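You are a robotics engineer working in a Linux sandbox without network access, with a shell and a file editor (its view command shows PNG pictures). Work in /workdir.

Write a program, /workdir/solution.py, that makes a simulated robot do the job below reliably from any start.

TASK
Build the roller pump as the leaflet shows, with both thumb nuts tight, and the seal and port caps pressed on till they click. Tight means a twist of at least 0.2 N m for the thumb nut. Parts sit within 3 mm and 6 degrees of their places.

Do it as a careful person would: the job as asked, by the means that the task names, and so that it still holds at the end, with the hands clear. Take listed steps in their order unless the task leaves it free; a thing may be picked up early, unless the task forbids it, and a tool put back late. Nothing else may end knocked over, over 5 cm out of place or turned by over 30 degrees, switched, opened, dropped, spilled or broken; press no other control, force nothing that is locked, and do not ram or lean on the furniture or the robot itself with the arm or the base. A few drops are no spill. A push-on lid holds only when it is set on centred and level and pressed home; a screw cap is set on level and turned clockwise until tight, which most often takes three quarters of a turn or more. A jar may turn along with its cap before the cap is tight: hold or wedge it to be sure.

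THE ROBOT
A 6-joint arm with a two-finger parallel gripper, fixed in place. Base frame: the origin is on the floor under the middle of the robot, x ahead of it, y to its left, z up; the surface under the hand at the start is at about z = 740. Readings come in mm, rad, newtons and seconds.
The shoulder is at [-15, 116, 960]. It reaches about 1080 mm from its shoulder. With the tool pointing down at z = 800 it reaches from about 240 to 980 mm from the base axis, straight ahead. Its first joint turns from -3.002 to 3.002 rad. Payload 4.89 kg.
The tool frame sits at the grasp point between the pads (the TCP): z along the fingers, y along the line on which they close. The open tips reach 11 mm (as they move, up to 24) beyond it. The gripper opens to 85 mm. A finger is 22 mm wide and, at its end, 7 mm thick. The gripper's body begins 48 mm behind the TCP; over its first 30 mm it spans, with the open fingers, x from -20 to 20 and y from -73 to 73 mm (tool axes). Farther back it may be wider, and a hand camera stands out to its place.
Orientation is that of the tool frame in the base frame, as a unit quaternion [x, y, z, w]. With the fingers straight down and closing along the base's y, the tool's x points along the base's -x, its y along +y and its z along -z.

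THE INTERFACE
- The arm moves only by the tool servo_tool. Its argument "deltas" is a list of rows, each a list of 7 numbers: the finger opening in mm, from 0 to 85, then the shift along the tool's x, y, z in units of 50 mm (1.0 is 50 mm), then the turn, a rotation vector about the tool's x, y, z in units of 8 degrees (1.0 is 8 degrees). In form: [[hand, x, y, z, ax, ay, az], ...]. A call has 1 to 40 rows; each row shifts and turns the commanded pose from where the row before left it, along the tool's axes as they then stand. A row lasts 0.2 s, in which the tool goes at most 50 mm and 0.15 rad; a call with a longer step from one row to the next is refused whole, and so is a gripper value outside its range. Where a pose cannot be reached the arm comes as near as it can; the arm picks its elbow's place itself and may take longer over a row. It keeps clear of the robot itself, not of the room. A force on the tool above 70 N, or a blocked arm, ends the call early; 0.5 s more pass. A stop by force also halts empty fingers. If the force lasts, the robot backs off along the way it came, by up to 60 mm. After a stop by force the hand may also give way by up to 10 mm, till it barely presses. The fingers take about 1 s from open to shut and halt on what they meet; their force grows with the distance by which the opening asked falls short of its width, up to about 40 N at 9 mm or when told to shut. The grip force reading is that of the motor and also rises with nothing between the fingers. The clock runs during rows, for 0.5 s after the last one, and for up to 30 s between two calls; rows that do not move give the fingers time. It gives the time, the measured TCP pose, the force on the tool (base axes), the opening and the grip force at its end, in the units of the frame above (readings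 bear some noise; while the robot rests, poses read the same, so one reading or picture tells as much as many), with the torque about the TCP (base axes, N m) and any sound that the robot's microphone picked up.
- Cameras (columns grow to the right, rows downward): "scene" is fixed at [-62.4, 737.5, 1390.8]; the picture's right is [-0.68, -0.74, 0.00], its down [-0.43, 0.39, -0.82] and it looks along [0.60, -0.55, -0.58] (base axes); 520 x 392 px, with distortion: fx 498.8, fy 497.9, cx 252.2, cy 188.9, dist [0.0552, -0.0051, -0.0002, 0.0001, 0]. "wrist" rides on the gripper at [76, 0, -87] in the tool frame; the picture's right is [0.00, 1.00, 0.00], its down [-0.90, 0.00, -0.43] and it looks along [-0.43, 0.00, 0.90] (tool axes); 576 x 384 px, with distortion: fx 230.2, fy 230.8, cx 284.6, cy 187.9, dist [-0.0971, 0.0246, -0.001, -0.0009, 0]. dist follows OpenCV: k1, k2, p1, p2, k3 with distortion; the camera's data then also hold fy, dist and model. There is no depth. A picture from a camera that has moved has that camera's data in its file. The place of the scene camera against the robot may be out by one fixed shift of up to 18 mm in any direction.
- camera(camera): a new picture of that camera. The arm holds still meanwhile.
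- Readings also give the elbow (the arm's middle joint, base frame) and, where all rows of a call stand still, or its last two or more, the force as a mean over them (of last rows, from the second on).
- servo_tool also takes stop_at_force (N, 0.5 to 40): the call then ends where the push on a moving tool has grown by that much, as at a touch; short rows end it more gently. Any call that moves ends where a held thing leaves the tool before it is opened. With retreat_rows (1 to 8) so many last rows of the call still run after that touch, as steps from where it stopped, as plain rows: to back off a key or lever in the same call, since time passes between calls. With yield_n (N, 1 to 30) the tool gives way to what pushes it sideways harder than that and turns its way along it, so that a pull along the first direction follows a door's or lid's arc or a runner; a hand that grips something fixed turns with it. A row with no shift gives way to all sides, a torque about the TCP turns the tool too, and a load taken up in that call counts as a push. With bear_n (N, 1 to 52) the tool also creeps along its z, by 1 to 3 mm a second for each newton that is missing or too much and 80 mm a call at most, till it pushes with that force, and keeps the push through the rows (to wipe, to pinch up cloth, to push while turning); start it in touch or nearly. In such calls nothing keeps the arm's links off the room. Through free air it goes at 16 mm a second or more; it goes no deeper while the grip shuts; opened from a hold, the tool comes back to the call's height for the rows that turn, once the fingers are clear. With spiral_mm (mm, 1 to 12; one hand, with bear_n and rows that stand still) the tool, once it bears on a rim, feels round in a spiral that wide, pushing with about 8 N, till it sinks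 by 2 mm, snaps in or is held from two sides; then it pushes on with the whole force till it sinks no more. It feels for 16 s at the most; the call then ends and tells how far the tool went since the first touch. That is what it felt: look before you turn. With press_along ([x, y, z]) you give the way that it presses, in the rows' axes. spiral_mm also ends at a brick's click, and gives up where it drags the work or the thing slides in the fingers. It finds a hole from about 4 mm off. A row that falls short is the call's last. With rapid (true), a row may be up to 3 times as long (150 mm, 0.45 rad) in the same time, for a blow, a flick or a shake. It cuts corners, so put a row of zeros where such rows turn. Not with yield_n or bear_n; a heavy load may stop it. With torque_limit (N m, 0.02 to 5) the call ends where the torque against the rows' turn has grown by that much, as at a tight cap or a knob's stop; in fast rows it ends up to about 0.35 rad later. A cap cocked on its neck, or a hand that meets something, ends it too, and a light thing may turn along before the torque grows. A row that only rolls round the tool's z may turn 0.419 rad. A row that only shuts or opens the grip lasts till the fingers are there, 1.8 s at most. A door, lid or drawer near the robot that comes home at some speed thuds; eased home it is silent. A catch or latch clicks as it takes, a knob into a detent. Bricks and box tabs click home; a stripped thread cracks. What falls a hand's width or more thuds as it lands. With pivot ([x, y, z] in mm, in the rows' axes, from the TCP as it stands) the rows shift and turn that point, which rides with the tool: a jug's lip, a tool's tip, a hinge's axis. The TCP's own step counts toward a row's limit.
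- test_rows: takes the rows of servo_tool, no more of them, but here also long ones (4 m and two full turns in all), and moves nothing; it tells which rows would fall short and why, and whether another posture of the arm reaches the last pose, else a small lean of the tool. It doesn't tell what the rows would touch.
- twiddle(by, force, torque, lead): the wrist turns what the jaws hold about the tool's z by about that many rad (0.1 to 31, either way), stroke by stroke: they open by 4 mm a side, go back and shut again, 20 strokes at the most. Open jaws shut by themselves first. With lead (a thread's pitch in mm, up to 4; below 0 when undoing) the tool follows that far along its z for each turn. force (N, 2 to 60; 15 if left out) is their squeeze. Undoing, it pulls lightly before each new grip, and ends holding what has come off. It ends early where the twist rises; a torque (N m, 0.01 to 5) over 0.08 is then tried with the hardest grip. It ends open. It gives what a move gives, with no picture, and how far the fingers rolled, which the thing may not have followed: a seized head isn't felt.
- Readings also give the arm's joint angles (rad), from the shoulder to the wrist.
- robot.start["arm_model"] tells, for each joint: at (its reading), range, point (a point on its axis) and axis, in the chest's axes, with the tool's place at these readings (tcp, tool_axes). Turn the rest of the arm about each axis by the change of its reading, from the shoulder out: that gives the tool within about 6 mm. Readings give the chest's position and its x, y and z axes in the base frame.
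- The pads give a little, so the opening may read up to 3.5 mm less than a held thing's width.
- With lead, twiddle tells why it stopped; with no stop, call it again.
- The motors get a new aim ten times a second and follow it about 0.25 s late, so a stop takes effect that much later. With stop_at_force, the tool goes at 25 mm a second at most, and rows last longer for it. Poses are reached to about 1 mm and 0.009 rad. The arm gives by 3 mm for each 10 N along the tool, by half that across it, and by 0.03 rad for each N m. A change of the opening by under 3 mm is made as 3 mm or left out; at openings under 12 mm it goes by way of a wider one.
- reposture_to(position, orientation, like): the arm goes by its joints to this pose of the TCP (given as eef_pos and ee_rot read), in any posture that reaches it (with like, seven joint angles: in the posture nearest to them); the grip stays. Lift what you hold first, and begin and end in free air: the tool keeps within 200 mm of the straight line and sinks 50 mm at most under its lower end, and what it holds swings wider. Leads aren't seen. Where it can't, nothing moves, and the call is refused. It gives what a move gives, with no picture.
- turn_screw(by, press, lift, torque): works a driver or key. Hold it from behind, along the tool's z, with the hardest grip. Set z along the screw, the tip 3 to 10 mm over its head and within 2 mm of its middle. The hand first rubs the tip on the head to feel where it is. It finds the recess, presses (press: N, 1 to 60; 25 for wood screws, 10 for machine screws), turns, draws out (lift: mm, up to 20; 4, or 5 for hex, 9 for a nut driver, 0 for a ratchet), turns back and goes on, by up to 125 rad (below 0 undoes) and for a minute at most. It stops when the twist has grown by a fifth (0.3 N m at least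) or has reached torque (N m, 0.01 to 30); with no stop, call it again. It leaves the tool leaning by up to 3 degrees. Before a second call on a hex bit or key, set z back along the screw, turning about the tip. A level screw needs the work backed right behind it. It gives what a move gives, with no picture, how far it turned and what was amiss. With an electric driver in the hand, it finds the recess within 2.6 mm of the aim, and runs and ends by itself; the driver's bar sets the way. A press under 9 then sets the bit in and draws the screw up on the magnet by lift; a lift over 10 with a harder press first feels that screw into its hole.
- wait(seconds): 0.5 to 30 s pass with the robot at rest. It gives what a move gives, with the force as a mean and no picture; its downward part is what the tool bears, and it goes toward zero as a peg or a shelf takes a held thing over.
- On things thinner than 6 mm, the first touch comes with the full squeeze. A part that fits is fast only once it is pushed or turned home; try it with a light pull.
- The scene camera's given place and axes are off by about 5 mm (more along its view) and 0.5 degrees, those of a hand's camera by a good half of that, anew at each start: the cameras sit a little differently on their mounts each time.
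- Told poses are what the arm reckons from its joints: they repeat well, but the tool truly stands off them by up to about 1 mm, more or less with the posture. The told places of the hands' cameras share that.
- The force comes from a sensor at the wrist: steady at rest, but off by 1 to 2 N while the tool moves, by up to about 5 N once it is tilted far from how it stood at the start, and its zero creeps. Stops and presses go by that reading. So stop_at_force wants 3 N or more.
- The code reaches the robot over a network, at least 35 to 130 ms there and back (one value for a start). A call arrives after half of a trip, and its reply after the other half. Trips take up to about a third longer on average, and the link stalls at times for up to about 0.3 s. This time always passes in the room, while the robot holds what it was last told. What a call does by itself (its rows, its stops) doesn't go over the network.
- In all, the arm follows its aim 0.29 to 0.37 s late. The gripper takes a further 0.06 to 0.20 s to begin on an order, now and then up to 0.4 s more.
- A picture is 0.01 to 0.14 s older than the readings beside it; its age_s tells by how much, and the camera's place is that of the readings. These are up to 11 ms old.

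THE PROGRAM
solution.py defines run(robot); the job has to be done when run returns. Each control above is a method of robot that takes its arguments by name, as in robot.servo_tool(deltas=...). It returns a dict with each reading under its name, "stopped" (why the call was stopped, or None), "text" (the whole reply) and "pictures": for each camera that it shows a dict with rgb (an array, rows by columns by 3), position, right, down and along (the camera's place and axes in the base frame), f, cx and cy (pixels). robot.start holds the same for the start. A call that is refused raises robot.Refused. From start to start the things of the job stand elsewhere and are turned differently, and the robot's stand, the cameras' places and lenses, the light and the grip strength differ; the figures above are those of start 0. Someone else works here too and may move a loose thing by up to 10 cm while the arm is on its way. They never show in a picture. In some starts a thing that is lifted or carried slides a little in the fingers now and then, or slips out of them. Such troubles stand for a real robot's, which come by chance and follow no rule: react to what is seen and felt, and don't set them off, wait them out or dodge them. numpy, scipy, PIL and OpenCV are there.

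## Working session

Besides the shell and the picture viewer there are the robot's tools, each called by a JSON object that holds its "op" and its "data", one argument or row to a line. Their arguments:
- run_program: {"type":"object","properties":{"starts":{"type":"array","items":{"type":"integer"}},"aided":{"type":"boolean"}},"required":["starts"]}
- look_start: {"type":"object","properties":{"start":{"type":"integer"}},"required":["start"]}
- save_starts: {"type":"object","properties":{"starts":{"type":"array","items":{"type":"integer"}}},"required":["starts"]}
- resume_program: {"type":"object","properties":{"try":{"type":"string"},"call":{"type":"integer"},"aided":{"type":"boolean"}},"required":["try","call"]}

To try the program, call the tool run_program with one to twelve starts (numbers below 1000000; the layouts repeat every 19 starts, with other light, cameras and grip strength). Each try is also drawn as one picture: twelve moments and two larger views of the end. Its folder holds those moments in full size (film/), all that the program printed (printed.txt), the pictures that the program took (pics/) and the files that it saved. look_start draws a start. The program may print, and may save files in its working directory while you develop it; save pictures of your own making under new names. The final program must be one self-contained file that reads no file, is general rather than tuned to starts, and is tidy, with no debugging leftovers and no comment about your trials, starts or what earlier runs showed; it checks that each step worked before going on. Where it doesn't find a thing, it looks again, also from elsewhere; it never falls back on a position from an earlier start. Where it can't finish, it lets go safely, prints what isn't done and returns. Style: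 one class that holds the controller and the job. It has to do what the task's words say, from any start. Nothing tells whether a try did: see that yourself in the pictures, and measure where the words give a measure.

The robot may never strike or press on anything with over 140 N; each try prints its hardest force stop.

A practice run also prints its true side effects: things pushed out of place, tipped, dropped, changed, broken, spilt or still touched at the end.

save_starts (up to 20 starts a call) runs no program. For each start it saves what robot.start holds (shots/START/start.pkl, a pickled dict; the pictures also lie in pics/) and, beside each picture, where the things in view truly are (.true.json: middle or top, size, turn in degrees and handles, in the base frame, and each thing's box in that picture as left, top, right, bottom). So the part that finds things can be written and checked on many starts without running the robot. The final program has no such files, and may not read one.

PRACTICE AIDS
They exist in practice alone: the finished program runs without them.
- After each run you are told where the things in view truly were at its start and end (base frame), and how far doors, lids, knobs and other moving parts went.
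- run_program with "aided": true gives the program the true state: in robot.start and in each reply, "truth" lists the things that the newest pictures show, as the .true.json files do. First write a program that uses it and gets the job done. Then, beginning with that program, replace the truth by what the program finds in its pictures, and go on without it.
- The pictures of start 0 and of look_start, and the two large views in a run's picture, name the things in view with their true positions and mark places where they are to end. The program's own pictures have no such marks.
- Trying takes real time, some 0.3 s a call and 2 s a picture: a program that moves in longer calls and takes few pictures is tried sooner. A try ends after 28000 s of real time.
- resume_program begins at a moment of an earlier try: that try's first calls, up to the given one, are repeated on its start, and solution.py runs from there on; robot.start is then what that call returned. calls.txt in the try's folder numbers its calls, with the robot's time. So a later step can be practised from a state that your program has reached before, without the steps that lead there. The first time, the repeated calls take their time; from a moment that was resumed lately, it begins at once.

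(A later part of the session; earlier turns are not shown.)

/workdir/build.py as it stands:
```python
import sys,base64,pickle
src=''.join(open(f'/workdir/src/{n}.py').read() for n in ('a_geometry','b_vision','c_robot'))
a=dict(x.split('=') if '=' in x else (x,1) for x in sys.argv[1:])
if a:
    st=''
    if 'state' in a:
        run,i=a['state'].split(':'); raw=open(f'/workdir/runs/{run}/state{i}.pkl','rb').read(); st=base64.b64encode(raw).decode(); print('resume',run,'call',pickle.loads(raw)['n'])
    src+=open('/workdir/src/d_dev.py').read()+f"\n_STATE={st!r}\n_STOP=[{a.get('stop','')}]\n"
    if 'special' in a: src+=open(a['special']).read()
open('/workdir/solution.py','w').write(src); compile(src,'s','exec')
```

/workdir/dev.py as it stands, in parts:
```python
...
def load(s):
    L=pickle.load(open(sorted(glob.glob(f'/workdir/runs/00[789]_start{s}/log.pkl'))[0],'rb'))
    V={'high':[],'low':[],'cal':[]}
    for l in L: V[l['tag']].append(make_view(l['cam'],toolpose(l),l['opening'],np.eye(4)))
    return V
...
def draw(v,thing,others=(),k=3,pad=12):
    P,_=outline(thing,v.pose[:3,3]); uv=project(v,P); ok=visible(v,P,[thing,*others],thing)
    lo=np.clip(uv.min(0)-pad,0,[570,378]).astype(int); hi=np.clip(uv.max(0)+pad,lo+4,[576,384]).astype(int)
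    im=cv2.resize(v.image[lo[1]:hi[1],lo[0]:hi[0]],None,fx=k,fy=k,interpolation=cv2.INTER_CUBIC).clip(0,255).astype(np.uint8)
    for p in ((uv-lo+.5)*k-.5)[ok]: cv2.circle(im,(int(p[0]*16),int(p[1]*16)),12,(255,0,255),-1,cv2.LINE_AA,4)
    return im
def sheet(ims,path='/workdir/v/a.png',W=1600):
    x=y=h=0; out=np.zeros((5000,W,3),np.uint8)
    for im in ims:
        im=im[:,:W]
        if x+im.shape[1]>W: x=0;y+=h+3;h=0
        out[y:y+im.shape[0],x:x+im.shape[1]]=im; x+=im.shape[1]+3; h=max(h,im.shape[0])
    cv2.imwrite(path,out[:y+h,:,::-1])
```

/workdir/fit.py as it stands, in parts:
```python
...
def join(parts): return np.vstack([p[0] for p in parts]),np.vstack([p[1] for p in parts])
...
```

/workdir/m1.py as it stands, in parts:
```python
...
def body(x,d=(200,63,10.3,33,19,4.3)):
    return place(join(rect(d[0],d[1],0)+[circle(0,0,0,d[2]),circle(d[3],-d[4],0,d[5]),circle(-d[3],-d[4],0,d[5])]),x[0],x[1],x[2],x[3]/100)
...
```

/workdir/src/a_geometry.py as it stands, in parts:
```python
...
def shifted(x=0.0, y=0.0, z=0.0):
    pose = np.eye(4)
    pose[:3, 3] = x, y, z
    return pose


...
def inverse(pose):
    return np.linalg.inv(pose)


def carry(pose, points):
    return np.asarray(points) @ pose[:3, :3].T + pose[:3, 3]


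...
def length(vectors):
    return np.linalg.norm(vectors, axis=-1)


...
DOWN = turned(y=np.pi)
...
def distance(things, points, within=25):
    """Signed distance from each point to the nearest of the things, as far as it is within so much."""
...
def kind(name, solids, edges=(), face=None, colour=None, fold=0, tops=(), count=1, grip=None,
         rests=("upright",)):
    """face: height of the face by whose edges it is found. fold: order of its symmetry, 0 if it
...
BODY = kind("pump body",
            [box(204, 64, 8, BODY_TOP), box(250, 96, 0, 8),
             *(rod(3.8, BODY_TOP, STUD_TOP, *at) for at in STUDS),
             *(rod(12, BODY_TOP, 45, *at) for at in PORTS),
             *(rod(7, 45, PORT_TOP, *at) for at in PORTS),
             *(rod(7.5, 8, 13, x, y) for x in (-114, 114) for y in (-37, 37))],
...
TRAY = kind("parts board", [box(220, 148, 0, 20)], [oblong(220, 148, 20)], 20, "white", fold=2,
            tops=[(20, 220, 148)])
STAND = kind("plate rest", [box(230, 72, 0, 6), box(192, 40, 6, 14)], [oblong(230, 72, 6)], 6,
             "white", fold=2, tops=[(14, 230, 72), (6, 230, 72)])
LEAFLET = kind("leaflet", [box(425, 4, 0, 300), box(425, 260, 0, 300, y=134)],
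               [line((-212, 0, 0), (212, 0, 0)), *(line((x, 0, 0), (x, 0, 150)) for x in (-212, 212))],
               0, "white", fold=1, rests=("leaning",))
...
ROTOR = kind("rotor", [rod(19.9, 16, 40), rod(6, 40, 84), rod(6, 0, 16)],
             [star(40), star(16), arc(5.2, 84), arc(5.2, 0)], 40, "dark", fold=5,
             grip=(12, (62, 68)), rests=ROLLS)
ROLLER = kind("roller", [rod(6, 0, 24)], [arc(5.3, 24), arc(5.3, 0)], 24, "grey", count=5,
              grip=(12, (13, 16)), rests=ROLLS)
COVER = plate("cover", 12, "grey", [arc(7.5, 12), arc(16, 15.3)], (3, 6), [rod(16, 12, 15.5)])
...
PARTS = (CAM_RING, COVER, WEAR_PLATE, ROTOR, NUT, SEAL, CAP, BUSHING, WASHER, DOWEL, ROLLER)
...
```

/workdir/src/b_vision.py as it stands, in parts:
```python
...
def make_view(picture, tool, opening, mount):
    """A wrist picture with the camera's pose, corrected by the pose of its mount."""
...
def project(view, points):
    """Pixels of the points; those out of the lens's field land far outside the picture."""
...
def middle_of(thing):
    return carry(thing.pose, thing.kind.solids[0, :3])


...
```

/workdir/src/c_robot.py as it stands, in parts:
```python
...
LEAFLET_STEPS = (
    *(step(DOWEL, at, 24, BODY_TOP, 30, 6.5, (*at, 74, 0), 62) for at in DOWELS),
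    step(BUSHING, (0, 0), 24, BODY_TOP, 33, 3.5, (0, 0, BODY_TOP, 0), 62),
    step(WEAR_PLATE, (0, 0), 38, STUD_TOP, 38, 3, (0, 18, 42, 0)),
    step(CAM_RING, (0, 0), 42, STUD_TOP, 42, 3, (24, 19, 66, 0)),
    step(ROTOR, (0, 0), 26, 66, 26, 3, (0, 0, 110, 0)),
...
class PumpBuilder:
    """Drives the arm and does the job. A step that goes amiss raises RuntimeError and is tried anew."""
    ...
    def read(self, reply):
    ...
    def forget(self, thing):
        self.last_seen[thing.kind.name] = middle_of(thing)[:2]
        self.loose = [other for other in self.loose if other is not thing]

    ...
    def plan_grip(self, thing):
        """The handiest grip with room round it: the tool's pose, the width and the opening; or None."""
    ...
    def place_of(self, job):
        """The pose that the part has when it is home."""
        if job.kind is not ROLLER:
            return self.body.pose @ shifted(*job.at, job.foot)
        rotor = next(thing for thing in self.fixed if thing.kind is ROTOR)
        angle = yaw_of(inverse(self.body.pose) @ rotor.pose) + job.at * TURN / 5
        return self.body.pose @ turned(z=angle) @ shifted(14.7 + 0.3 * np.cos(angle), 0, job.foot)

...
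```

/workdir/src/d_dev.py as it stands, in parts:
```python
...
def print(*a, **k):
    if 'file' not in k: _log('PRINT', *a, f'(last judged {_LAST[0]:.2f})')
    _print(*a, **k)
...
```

{"op": "run_program", "data": {
  "starts": [0],
  "aided": true
}}

```text
start 0: the program ran to its end; ended at 366 s after 213 calls; force stops 0; side effects: none; picture: runs/018_start0/film.png
truly, at the start (base frame, mm): bronze bushing middle [574.0, 346.0, 747.0], turned -155.0 degrees; pump dowel middle [549.0, 618.0, 773.0], turned -94.0 degrees; pump dowel middle [538.0, 442.0, 773.0], turned -94.0 degrees; pump rotor middle [494.0, 323.0, 782.0], turned 94.0 degrees; pump roller middle [440.0, 491.0, 752.0], turned -131.0 degrees; pump roller middle [419.0, 260.0, 752.0], turned -16.0 degrees; pump roller middle [622.0, 442.0, 752.0], turned 127.0 degrees; pump roller middle [537.0, 249.0, 752.0], turned 115.0 degrees; brass wear plate middle [507.0, 37.0, 756.0], turned -87.0 degrees; cam ring middle [617.0, 16.0, 752.0], turned -99.0 degrees; pump cover middle [726.0, 13.0, 748.0], turned 47.0 degrees; thick washer middle [512.0, -55.0, 756.0], turned -87.0 degrees; thick washer middle [515.0, -105.0, 756.0], turned -87.0 degrees; thumb nut middle [431.0, -62.0, 747.0], turned 146.0 degrees; port cap middle [752.0, 188.0, 749.0], turned 123.0 degrees; thumb nut middle [612.0, -103.0, 747.0], turned 100.0 degrees
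truly, at the end (base frame, mm): bronze bushing middle [660.0, 250.0, 771.0], turned -104.0 degrees; pump dowel middle [641.0, 283.0, 789.0], turned -102.0 degrees; pump dowel middle [641.0, 217.0, 789.0], turned -152.0 degrees; pump rotor middle [494.0, 323.0, 782.0], turned 94.0 degrees; pump roller middle [440.0, 491.0, 752.0], turned -131.0 degrees; pump roller middle [419.0, 260.0, 752.0], turned -16.0 degrees; pump roller middle [700.0, 292.0, 760.0], turned 7.0 degrees; pump roller middle [622.0, 442.0, 752.0], turned 127.0 degrees; pump roller middle [537.0, 249.0, 752.0], turned 115.0 degrees; brass wear plate middle [660.0, 250.0, 780.0], turned -90.0 degrees; cam ring middle [617.0, 16.0, 752.0], turned -99.0 degrees; pump cover middle [726.0, 13.0, 748.0], turned 47.0 degrees; thick washer middle [512.0, -55.0, 756.0], turned -87.0 degrees; thick washer middle [515.0, -105.0, 756.0], turned -87.0 degrees; thumb nut middle [431.0, -62.0, 747.0], turned 146.0 degrees; port cap middle [752.0, 188.0, 749.0], turned 123.0 degrees
```

```bash
cd /workdir && cat runs/018_start0/dev.log | cut -c1-330; cat runs/018_start0/printed.txt
```

```text
[30 56s] feel_top 39.6 for 38.0
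[31 58s] calibrate body [660.5  250.19 740.2 ] -90.05 mount [1.88 2.02 0.05] [ 0.65 -1.15  4.41] colour [121.96 142.24 136.4 ]
[31 58s] get_bearings pump body [660. 250. 763.] 0.85 | parts board [546. 531. 750.] 0.99 | plate rest [510. -13. 743.] 0.83
[73 113s] survey 21 spots, 19 loose: roller [701. 292. 760.] 0.70 | roller [622. 442. 752.] 0.67
[73 113s] ==== step 0 dowel
[73 113s] plan_grip dowel [538. 442. 773.] 0.81 lean 0 roll -0.09 span 545 open +16 tool in thing [ 0.  -0.  57.4]
[81 140s] see_held d [-0.47  0.08  0.17] rot [-0.   -0.15 -0.  ] share 0.51
[82 142s] pick share 0.74 w 8.0 offset [-0.75 -0.   56.6 ] seen [-1.22  0.08 56.76] 0.51
[84 147s] see_held d [ 0.1  -0.06  1.  ] rot [ 0.   -1.01  0.  ] share 0.55
[86 150s] insert foot 35.1 (release 30) off [-0.12 -0.27] F [0.8, -0.3, 1.2]
[93 159s] push click False at 64.5 for 61.1 peak 19 side 1
[100 173s] feel_top 82.1 for 81.5
[110 185s] push click False at 73.5 for 74.3 peak 39 side 2
[111 187s] ==== step 1 dowel
[111 187s] plan_grip dowel [550. 618. 773.] 0.80 lean 0 roll 0.10 span 683 open +16 tool in thing [ 0.  -0.  57.4]
[119 201s] see_held d [-0.1  -0.1   0.14] rot [-0.   -0.08 -0.  ] share 0.53
[120 202s] pick share 0.79 w 8.0 offset [ 0.09 -0.   57.  ] seen [-0.01 -0.1  57.14] 0.53
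[122 208s] see_held d [1.11 0.03 0.2 ] rot [-0.    1.37  0.  ] share 0.59
[128 216s] insert foot 35.4 (release 30) off [-0.31 -0.34] F [0.7, 0.9, -2.4]
[135 224s] push click False at 64.8 for 61.1 peak 19 side 1
[144 239s] feel_top 82.2 for 82.0
[152 248s] push click False at 73.6 for 74.3 peak 27 side 2
[153 250s] ==== step 2 bushing
[153 250s] plan_grip bushing [575. 346. 747.] 0.98 lean 0 roll -0.04 span 508 open +16 tool in thing [ 0.   0.  30.4]
[164 266s] see_held d [-0.52  0.14 -0.12] rot [ 0.   -2.16  0.  ] share 0.76
[165 268s] pick share 0.93 w 19.6 offset [ 0.4  0.  30.2] seen [-0.13  0.14 30.08] 0.76
[167 273s] see_held d [-0.51  0.31  0.19] rot [-0.   -1.19  0.  ] share 0.78
[170 286s]    reply servo_tool ['bear_n', 'spiral_mm'] ['the tool went since the first touch: [0.7, 0.0, -3.3]', 'stopped in row 5: it sank and bears again, or is held from two sides; the commanded pose is now the measured one'] w 19.6 F [-0.4, -0.7, 1.4]
[171 287s] insert foot 33.7 (release 33) off [ 0.01 -0.37] F [1.1, -0.6, 1.0]
[179 302s] feel_top 47.6 for 47.7
[186 310s] push click False at 38.0 for 38.3 peak 18 side 1
[187 312s] ==== step 3 wear plate
[187 312s] plan_grip wear plate [507.  37. 756.] 0.86 lean 0 roll 1.29 span 332 open +16 tool in thing [-0.  -0.  19.7]
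[194 327s] see_held d [ 0.55  0.06 -1.15] rot [0.15 0.05 0.17] share 0.91
[195 329s] pick share 0.88 w 54.8 offset [-0.26 -0.   19.5 ] seen [ 0.29  0.06 18.35] 0.91
[197 333s] see_held d [-0.64 -0.08  0.24] rot [ 0.02 -0.28  0.26] share 0.84
[203 345s] insert foot 38.5 (release 38) off [ 0.15 -0.06] F [0.3, -0.2, 4.4]
[212 364s] feel_top 42.0 for 42.0
[213 366s] ==== step 4 cam ring
[213 366s] END
```

```bash
cd /workdir && python3 build.py dev state=018_start0:4; ls runs | tail -3; tail -3 runs/018_start0/calls.txt
```

```text
resume 018_start0 call 213
016_start0
017_start0
018_start0
211 361.1 s servo_tool
212 364.0 s servo_tool
213 365.7 s servo_tool
```

{"op": "resume_program", "data": {
  "try": "018_start0",
  "call": 213,
  "aided": true
}}

```text
start 0: the program ran to its end; ended at 755 s after 151 calls; force stops 0; side effects: rp roller0 is still touched; picture: runs/019_start0/film.png
truly, at the start (base frame, mm): bronze bushing middle [574.0, 346.0, 747.0], turned -155.0 degrees; pump dowel middle [549.0, 618.0, 773.0], turned -94.0 degrees; pump dowel middle [538.0, 442.0, 773.0], turned -94.0 degrees; pump rotor middle [494.0, 323.0, 782.0], turned 94.0 degrees; pump roller middle [440.0, 491.0, 752.0], turned -131.0 degrees; pump roller middle [419.0, 260.0, 752.0], turned -16.0 degrees; pump roller middle [622.0, 442.0, 752.0], turned 127.0 degrees; pump roller middle [537.0, 249.0, 752.0], turned 115.0 degrees; brass wear plate middle [507.0, 37.0, 756.0], turned -87.0 degrees; cam ring middle [617.0, 16.0, 752.0], turned -99.0 degrees; pump cover middle [726.0, 13.0, 748.0], turned 47.0 degrees; thick washer middle [512.0, -55.0, 756.0], turned -87.0 degrees; thick washer middle [515.0, -105.0, 756.0], turned -87.0 degrees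; thumb nut middle [431.0, -62.0, 747.0], turned 146.0 degrees; port cap middle [752.0, 188.0, 749.0], turned 123.0 degrees; thumb nut middle [612.0, -103.0, 747.0], turned 100.0 degrees
truly, at the end (base frame, mm): pump dowel middle [641.0, 283.0, 789.0], turned -102.0 degrees; pump dowel middle [641.0, 217.0, 789.0], turned -152.0 degrees; pump rotor middle [660.0, 249.0, 808.0], turned 56.0 degrees; pump roller middle [658.0, 231.0, 818.0], turned 121.0 degrees; pump roller middle [700.0, 292.0, 760.0], turned 7.0 degrees; pump roller middle [622.0, 442.0, 752.0], turned 127.0 degrees; pump roller middle [572.0, 220.0, 752.0], turned 103.0 degrees; brass wear plate middle [660.0, 250.0, 780.0], turned -90.0 degrees; cam ring middle [660.0, 250.0, 794.0], turned -90.0 degrees; pump cover middle [726.0, 13.0, 748.0], turned 47.0 degrees; thick washer middle [512.0, -55.0, 756.0], turned -87.0 degrees; thick washer middle [515.0, -105.0, 756.0], turned -87.0 degrees; thumb nut middle [431.0, -62.0, 747.0], turned 146.0 degrees; port cap middle [752.0, 188.0, 749.0], turned 123.0 degrees; thumb nut middle [612.0, -103.0, 747.0], turned 100.0 degrees; port cap middle [794.0, -75.0, 749.0], turned -155.0 degrees
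the roller isn't home; trying again
the roller won't go in; trying again
the roller won't go in; trying again
no room to take the roller; trying again
no room to take the roller; trying again
the roller won't go in; trying again
the roller won't go in; trying again
Traceback (most recent call last):
  File "solution.py", line 1253, in run
    for job in LEAFLET_STEPS[st['i']:]: s.do(job)
                                        ~~~~^^^^^
  File "solution.py", line 1238, in _dodo
    return _do(s, job)
  File "solution.py", line 1167, in do
    raise LookupError(f"the {job.kind.name} didn't go in")
LookupError: the roller didn't go in
```

```bash
cd /workdir && cat runs/019_start0/dev.log | cut -c1-330; ls runs/019_start0/pics | head -50
```

```text
[213 0s] ==== step 4 cam ring
[213 0s] plan_grip cam ring [617.  16. 752.] 0.98 lean 0 roll 1.52 span 444 open +16 tool in thing [-0.   0.  30.2]
[220 380s] see_held d [ 0.28  0.09 -0.97] rot [-0.32 -0.29 -0.  ] share 0.77
[221 382s] pick share 0.91 w 54.8 offset [-0.24  0.   30.  ] seen [ 0.04  0.09 29.03] 0.77
[223 386s] see_held d [ 0.61  0.04 -1.09] rot [-0.31 -0.34 -0.01] share 0.78
[225 392s] insert foot 43.3 (release 42) off [ 0.43 -0.  ] F [0.9, -0.5, -1.3]
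[234 410s] feel_top 65.9 for 66.0
[235 412s] ==== step 5 rotor
[235 412s] plan_grip rotor [495. 324. 768.] 0.77 lean 0 roll 0.00 span 439 open +16 tool in thing [ 0.   0.  86.4]
[246 427s] see_held d [-1.46  0.12  0.41] rot [-0.   -1.47  0.  ] share 0.75
[247 428s] pick share 0.80 w 12.0 offset [ 0.04  0.   86.8 ] seen [-1.42  0.12 87.21] 0.75
[249 433s] see_held d [ 0.2   0.08 -0.3 ] rot [-0.    0.01  0.  ] share 0.72
[252 456s]    reply servo_tool ['bear_n', 'spiral_mm'] ['the tool went since the first touch: [4.6, -0.6, 0.4]'] w 11.6 F [-7.4, -1.0, 7.8]
[253 457s] insert foot 27.2 (release 26) off [ 4.18 -0.94] F [-5.1, 0.8, 1.1]
[259 470s] feel_top 109.9 for 110.0
[262 473s] check_rollers True rotor 9.0 judged 0.80
[262 473s] ==== step 6 roller
[262 473s] plan_grip roller [420. 260. 752.] 0.90 lean 0 roll 0.11 span 333 open +16 tool in thing [ 4.89  1.04 37.4 ]
[269 484s] see_held d [0.11 0.09 0.34] rot [-0.    1.11  0.  ] share 0.64
[270 486s] pick share 0.75 w 12.0 offset [ 5.11  0.   37.69] seen [ 5.22  0.09 38.03] 0.64
[272 493s] see_held d [-0.39 -0.03 -0.34] rot [-0.   -0.58 -0.  ] share 0.70
[278 501s] insert foot 54.0 (release 54) off [-0.82 -0.32] F [1.5, -0.8, 1.0]
[283 509s] check_rollers False rotor 7.3 judged 0.00
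[283 509s] PRINT the roller isn't home; trying again (last judged 0.00)
[284 510s] plan_grip roller [538. 249. 752.] 0.84 lean 0 roll 0.02 span 431 open +16 tool in thing [ 4.89  1.04 37.4 ]
[291 522s] see_held d [ 0.04 -0.14  0.01] rot [ 0.    1.03 -0.  ] share 0.69
[292 524s] pick share 0.65 w 11.6 offset [ 4.75  0.   36.99] seen [ 4.79 -0.14 37.  ] 0.69
[294 530s] see_held d [-0.19  0.08 -0.18] rot [ 0.  -0.4  0. ] share 0.80
[297 550s]    reply servo_tool ['bear_n', 'spiral_mm'] ['the tool went since the first touch: [-8.5, -2.0, 0.1]'] w 11.6 F [0.4, -3.6, 11.2]
[298 551s] PRINT the roller won't go in; trying again (last judged 0.65)
[303 565s] set_down roller [572. 220. 752.] 0.65
[303 565s] plan_grip roller [440. 492. 752.] 0.84 lean 0 roll 0.07 span 506 open +16 tool in thing [-4.05 -2.94 37.4 ]
[314 581s] see_held d [-0.09  0.02  0.08] rot [-0.    0.62 -0.  ] share 0.54
[315 582s] pick share 0.65 w 12.0 offset [-5.   -0.   37.18] seen [-5.09  0.02 37.25] 0.54
[317 588s] see_held d [-0.25 -0.02 -1.11] rot [-0.   -1.07  0.  ] share 0.84
[321 610s]    reply servo_tool ['bear_n', 'spiral_mm'] ['the tool went since the first touch: [-1.2, -0.2, -0.4]'] w 11.6 F [-0.6, 2.2, 8.1]
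[322 611s] PRINT the roller won't go in; trying again (last judged 0.65)
[327 624s] set_down roller [750. 250. 752.] 0.65
[327 624s] plan_grip roller [701. 292. 760.] 0.70 NONE
[327 624s] PRINT no room to take the roller; trying again (last judged 0.65)
[328 651s] plan_grip roller [622. 442. 752.] 0.67 NONE
[328 651s] PRINT no room to take the roller; trying again (last judged 0.65)
[329 661s] plan_grip roller [750. 250. 752.] 0.65 lean 0 roll -0.32 span 630 open +16 tool in thing [ 4.57  2.03 37.4 ]
[338 673s] see_held d [ 0.55  0.03 -0.06] rot [-0.    1.34  0.  ] share 0.64
[339 675s] pick share 0.74 w 12.0 offset [ 5.27  0.   37.73] seen [ 5.82  0.03 37.67] 0.64
[341 682s] see_held d [-0.19 -0.08 -0.15] rot [-0.   -0.61 -0.  ] share 0.63
[344 702s]    reply servo_tool ['bear_n', 'spiral_mm'] ['the tool went since the first touch: [-2.6, 2.5, -0.4]'] w 12.0 F [-6.3, -3.1, 9.3]
[345 703s] PRINT the roller won't go in; trying again (last judged 0.74)
[350 716s] set_down roller [751. 250. 752.] 0.74
[350 716s] plan_grip roller [751. 250. 752.] 0.74 lean 0 roll 0.65 span 629 open +16 tool in thing [ 4.05  2.94 37.4 ]
[357 727s] see_held d [ 0.02  0.11 -0.07] rot [-0.    1.11  0.  ] share 0.73
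[358 729s] pick share 0.90 w 12.0 offset [ 5.17 -0.   37.12] seen [ 5.19  0.11 37.05] 0.73
[360 734s] see_held d [ 0.1  -0.04 -0.04] rot [ 0.   0.2 -0. ] share 0.65
[363 754s]    reply servo_tool ['bear_n', 'spiral_mm'] ['the tool went since the first touch: [-1.3, -4.1, -0.3]'] w 12.0 F [2.6, 0.6, 8.1]
[364 755s] PRINT the roller won't go in; trying again (last judged 0.90)
[364 755s] Traceback (most recent call last):
  File "solution.py", line 1253, in run
    for job in LEAFLET_STEPS[st['i']:]: s.do(job)
                                        ~~~~^^^^^
  File "solution.py", line 1238, in _dodo
    return _do(s, job)
  File "solution.py", line 1167, in do
    raise LookupError(f"the {job.kind.name} didn't go in")
LookupError: the roller didn't go in

[364 755s] END
253_wrist.json
253_wrist.png
258_wrist.json
258_wrist.png
261_wrist.json
261_wrist.png
277_wrist.json
277_wrist.png
286_wrist.json
286_wrist.png
289_wrist.json
289_wrist.png
303_wrist.json
303_wrist.png
306_wrist.json
306_wrist.png
311_wrist.json
311_wrist.png
314_wrist.json
314_wrist.png
326_wrist.json
326_wrist.png
330_wrist.json
330_wrist.png
334_wrist.json
334_wrist.png
337_wrist.json
337_wrist.png
351_wrist.json
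351_wrist.png
359_wrist.json
359_wrist.png
362_wrist.json
362_wrist.png
380_wrist.json
380_wrist.png
386_wrist.json
386_wrist.png
389_wrist.json
389_wrist.png
402_wrist.json
402_wrist.png
406_wrist.json
406_wrist.png
409_wrist.json
409_wrist.png
```

View /workdir/runs/019_start0/film.png

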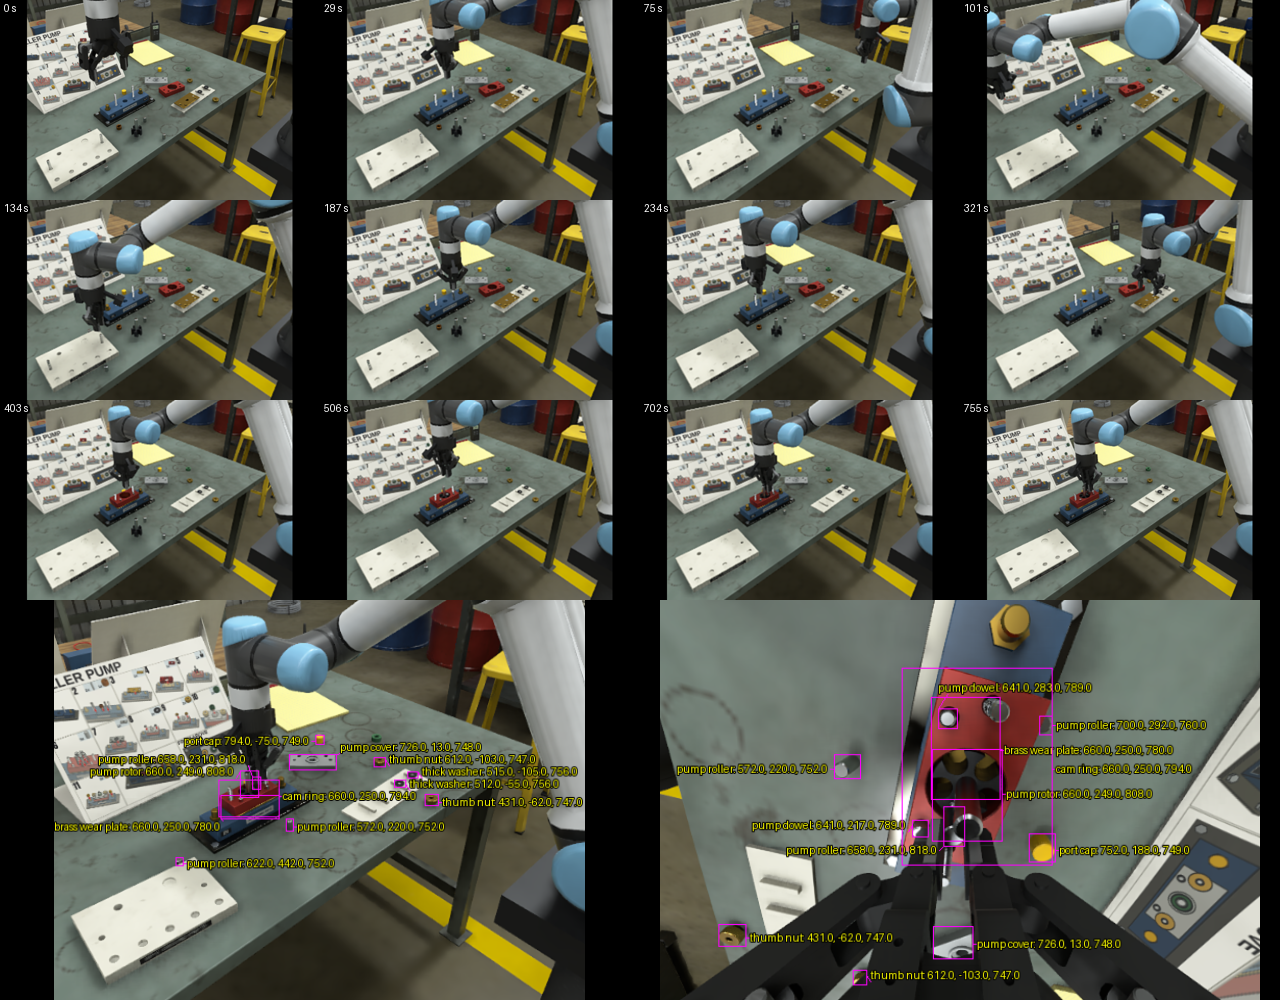

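```bash
cd /workdir && cat >> dev.py <<'EOF'
KN={k.name:k for k in (*PARTS,BODY,TRAY,STAND,LEAFLET)}
_C=pickle.load(open(sorted(glob.glob('/workdir/runs/007_start0/log.pkl'))[0],'rb'))[0]['cam']
def loadv(run,n):
    d=pickle.load(open(f'/workdir/runs/{run}/v{n:04d}.pkl','rb'))
    v=make_view(dict(_C,rgb=d['rgb']),d['tool'],d['opening'],np.eye(4)); v.image=d['rgb'].astype(np.float32); v.told=d['told']; v.pose=d['pose']
    v.things=[Record(kind=KN[k],pose=p,rest='upright') for k,p in d['things']]; v.truth=d['truth']; v.tool=d['tool']; v.opening=d['opening']
    v.held=d['held'] and Record(kind=KN[d['held'][0]],pose=d['tool']@d['held'][1],offset=d['held'][1]); return v
def vlist(run): return sorted(int(f[-8:-4]) for f in glob.glob(f'/workdir/runs/{run}/v*.pkl'))
EOF
cat > x.py <<'EOF'
from dev import *
print(vlist('019_start0'))
ims=[]
for n in (262,283):
    v=loadv('019_start0',n)
    r=[t for t in v.things if t.kind is ROTOR][0]
    ims.append(draw(v,r,[t for t in v.things if t is not r],k=6,pad=25))
    P=project(v,carry(r.pose,[[0,0,40]]))[0].astype(int)
    ims.append(cv2.resize(v.image[P[1]-45:P[1]+45,P[0]-45:P[0]+45],None,fx=7,fy=7,interpolation=cv2.INTER_CUBIC).clip(0,255).astype(np.uint8))
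sheet(ims)
EOF
python3 x.py
```

```text
[216, 220, 223, 238, 246, 249, 262, 265, 269, 272, 283, 287, 291, 294, 306, 314, 317, 332, 338, 341, 353, 357, 360]
```

View /workdir/v/a.png

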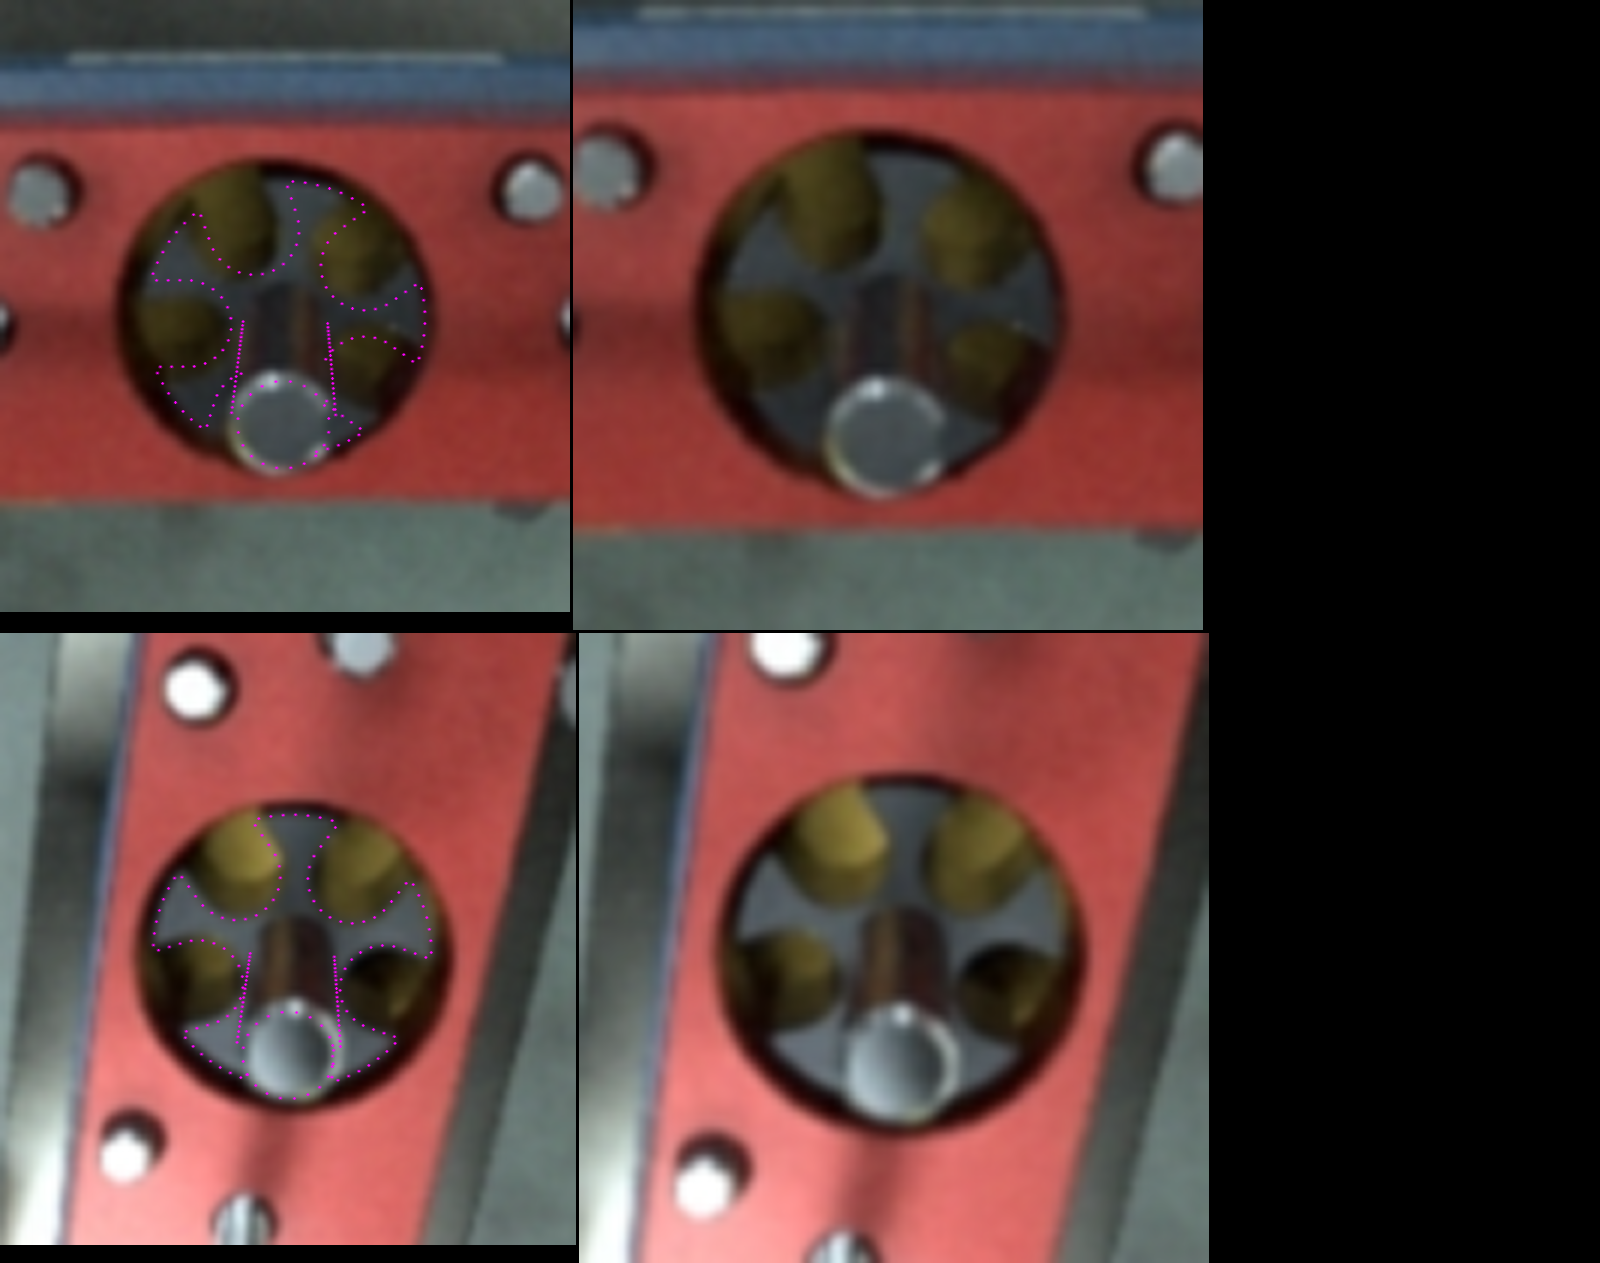

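```bash
cd /workdir && cat > plan.py <<'EOF'
from dev import *
exec(open('/workdir/src/c_robot.py').read())
def builder(s):
    b=PumpBuilder.__new__(PumpBuilder); M=pickle.load(open(f'cache/map{s}.pkl','rb'))
    T=[Record(kind=KN[k],pose=p,rest=r,share=0.8) for k,p,r in M]
    b.fixed=[T[0],T[3],T[1],T[2]]; b.loose=T[4:]; b.body=T[0]; b.table=T[0].pose[2,3]; b.shoulder=np.array([60,0,960.]); b.held=None; b.last_seen={}
    b.tool=shifted(600,100,900)@DOWN; b.aim=b.tool.copy(); b.hand=0
    return b
if __name__=='__main__':
  for s in map(int,sys.argv[1:]):
    b=builder(s); out=[]
    for job in LEAFLET_STEPS:
        t=max([t for t in b.loose if t.kind is job.kind],key=lambda t:t.share); t0=time.time()
        g=b.plan_grip(t); dt=time.time()-t0
        lean=None if g is None else np.degrees(np.arccos(min(1,-g[0][2,2])))
        if g is None or lean>1 or g[2]-g[1]<16: out.append(f"{t.kind.name} {t.rest if t.rest!='upright' else ''} {carry(inverse(b.body.pose),middle_of(t)).round(0)} "+('NONE' if g is None else f"lean {lean:.0f} +{g[2]-g[1]}")+f" {dt:.0f}s")
        b.forget(t); b.fixed.append(Record(kind=job.kind,pose=b.place_of(job)))
    print(s,' | '.join(out),flush=True)
EOF
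(python3 plan.py 0 1 2 3 4 5 6 7 8 9 > /tmp/p1.txt &) ; python3 plan.py 10 11 12 13 14 15 16 17 18 > /tmp/p2.txt; sleep 20; cat /tmp/p1.txt /tmp/p2.txt
```

```text
0 roller  [-41.  40.  20.] NONE 32s
1 rotor lying [-83.  67.  19.] NONE 1s
2 
3 bushing  [-381.   57.    7.] lean 17 +16 0s | roller  [-62.  38.  20.] NONE 28s | roller lying [-150.   35.    6.] lean 0 +10 0s
4 
5 
6 
7 rotor  [-284.  157.   28.] lean 17 +16 0s
8 
9 roller  [-150.  -49.   12.] NONE 16s
10 
11 
12 dowel  [-340.    2.   34.] lean 17 +16 0s | rotor  [-415.  -51.   28.] lean 17 +16 0s | roller  [  8. -42.  20.] NONE 34s | roller  [-177.   91.   12.] NONE 9s
13 roller  [-394.   43.   12.] lean 17 +16 0s | cover  [223. 218.   6.] NONE 0s | port cap  [369. 161.   9.] lean 29 +16 0s
14 roller  [-320.   82.   12.] lean 17 +16 0s | roller  [-301.   48.   12.] NONE 10s
15 roller  [-52. -38.  20.] NONE 34s
16 
17 
18 roller  [-428.  -50.   12.] lean 17 +16 0s | roller lying [-126.  -72.    6.] lean 45 +16 0s
```

```bash
cd /workdir && cat > x.py <<'EOF'
from plan import *
from PIL import Image
ims=[]
for s,K,at in ((1,ROTOR,(-83,67)),(9,ROLLER,(-150,-49)),(12,ROLLER,(-177,91)),(14,ROLLER,(-301,48)),(3,ROLLER,(-62,38)),(15,ROLLER,(-52,-38)),(13,COVER,(223,218)),(3,ROLLER,(-150,35))):
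    b=builder(s); V=load(s); mount=pickle.load(open(f'cache/det{s}.pkl','rb'))[2]
    t=min(b.loose,key=lambda t:length(carry(inverse(b.body.pose),middle_of(t))[:2]-at))
    for v in V['low']: v.pose=v.told@mount
    v=min(V['low'],key=lambda v:length(v.pose[:3,3]+[-30,0,0]-middle_of(t)))
    ims.append(draw(v,t,[],k=3,pad=55))
    print(s,[(o.kind.name,distance([o],middle_of(t)[None],99).round(1)) for o in b.fixed+b.loose if o is not t and distance([o],middle_of(t)[None],99)<60], t.pose[:3,2])
sheet(ims)
EOF
python3 x.py
```

```text
1 [('pump body', array([21.6])), ('roller', array([57.5]))] [-0.03 -1.    0.  ]
9 [('pump body', array([25.3])), ('parts board', array([7.4])), ('dowel', array([31.7])), ('roller', array([53.9]))] [-0.  0.  1.]
12 [('parts board', array([5.9]))] [-0. -0.  1.]
14 [('parts board', array([6.1])), ('roller', array([33.9]))] [-0.  0.  1.]
3 [('pump body', array([6.]))] [0. 0. 1.]
15 [('pump body', array([6.4]))] [-0. -0.  1.]
13 [] [-0. -0.  1.]
3 [('pump body', array([25.5])), ('parts board', array([30.9]))] [0.98 0.18 0.  ]
```

View /workdir/v/a.png

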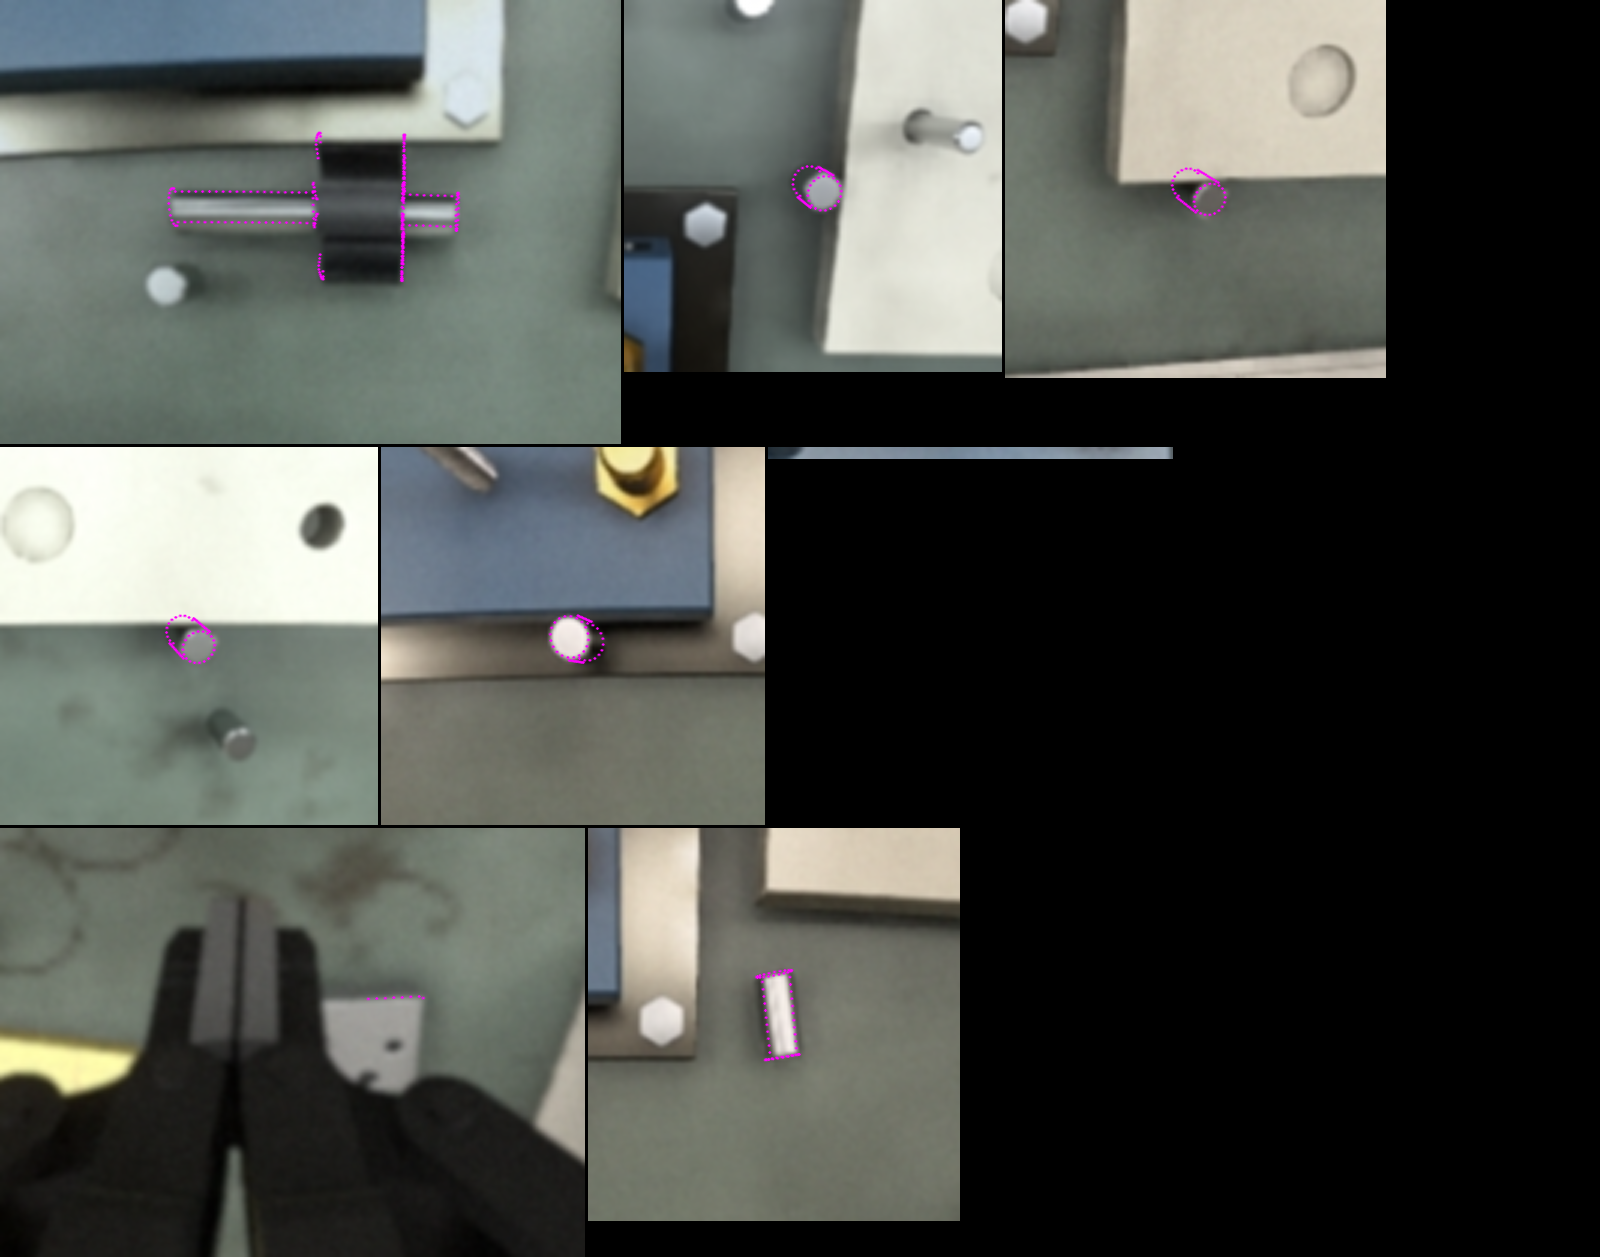

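```bash
cd /workdir && cat > x.py <<'EOF'
from dev import *
ims=[]
for run,n in [('018_start0',x) for x in (81,84,119,122,164,167)]+[('019_start0',x) for x in (246,249,269,272,314,317)]:
    v=loadv(run,n); h=v.held
    T=[t for t in v.truth if h.kind.name in t['name']]
    t=min(T,key=lambda t:length(np.array(t.get('centre',t.get('middle')))-h.pose[:3,3]))
    c=np.array(t.get('centre',t.get('middle')))
    print(n,h.kind.name,'truth-believed in tool',(c-carry(h.pose,[0,0,h.kind.height/2]))@v.tool[:3,:3])
    ims.append(draw(v,h,[],k=5,pad=14))
print(t)
sheet(ims)
EOF
python3 x.py
```

```text
81 dowel truth-believed in tool [ 0.79 -0.22  0.2 ]
84 dowel truth-believed in tool [ 1.01 -0.51  0.1 ]
119 dowel truth-believed in tool [1.21 0.25 0.2 ]
122 dowel truth-believed in tool [ 0.67  0.69 -0.2 ]
164 bushing truth-believed in tool [ 0.72 -0.05  0.2 ]
167 bushing truth-believed in tool [0.27 0.19 0.3 ]
246 rotor truth-believed in tool [ 0.57 -0.08  0.2 ]
249 rotor truth-believed in tool [ 0.81 -0.38  0.7 ]
269 roller truth-believed in tool [0.38 0.03 0.2 ]
272 roller truth-believed in tool [-0.58 -0.96  0.18]
314 roller truth-believed in tool [0.73 0.37 0.21]
317 roller truth-believed in tool [-0.87  1.09 -0.09]
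{'name': 'pump roller', 'centre': [661.0, 235.0, 832.0], 'size': [12.0, 12.0, 24.0], 'yaw': -64.0, 'tilt': 1, 'foot_top_z': [820.0, 844.0]}
```

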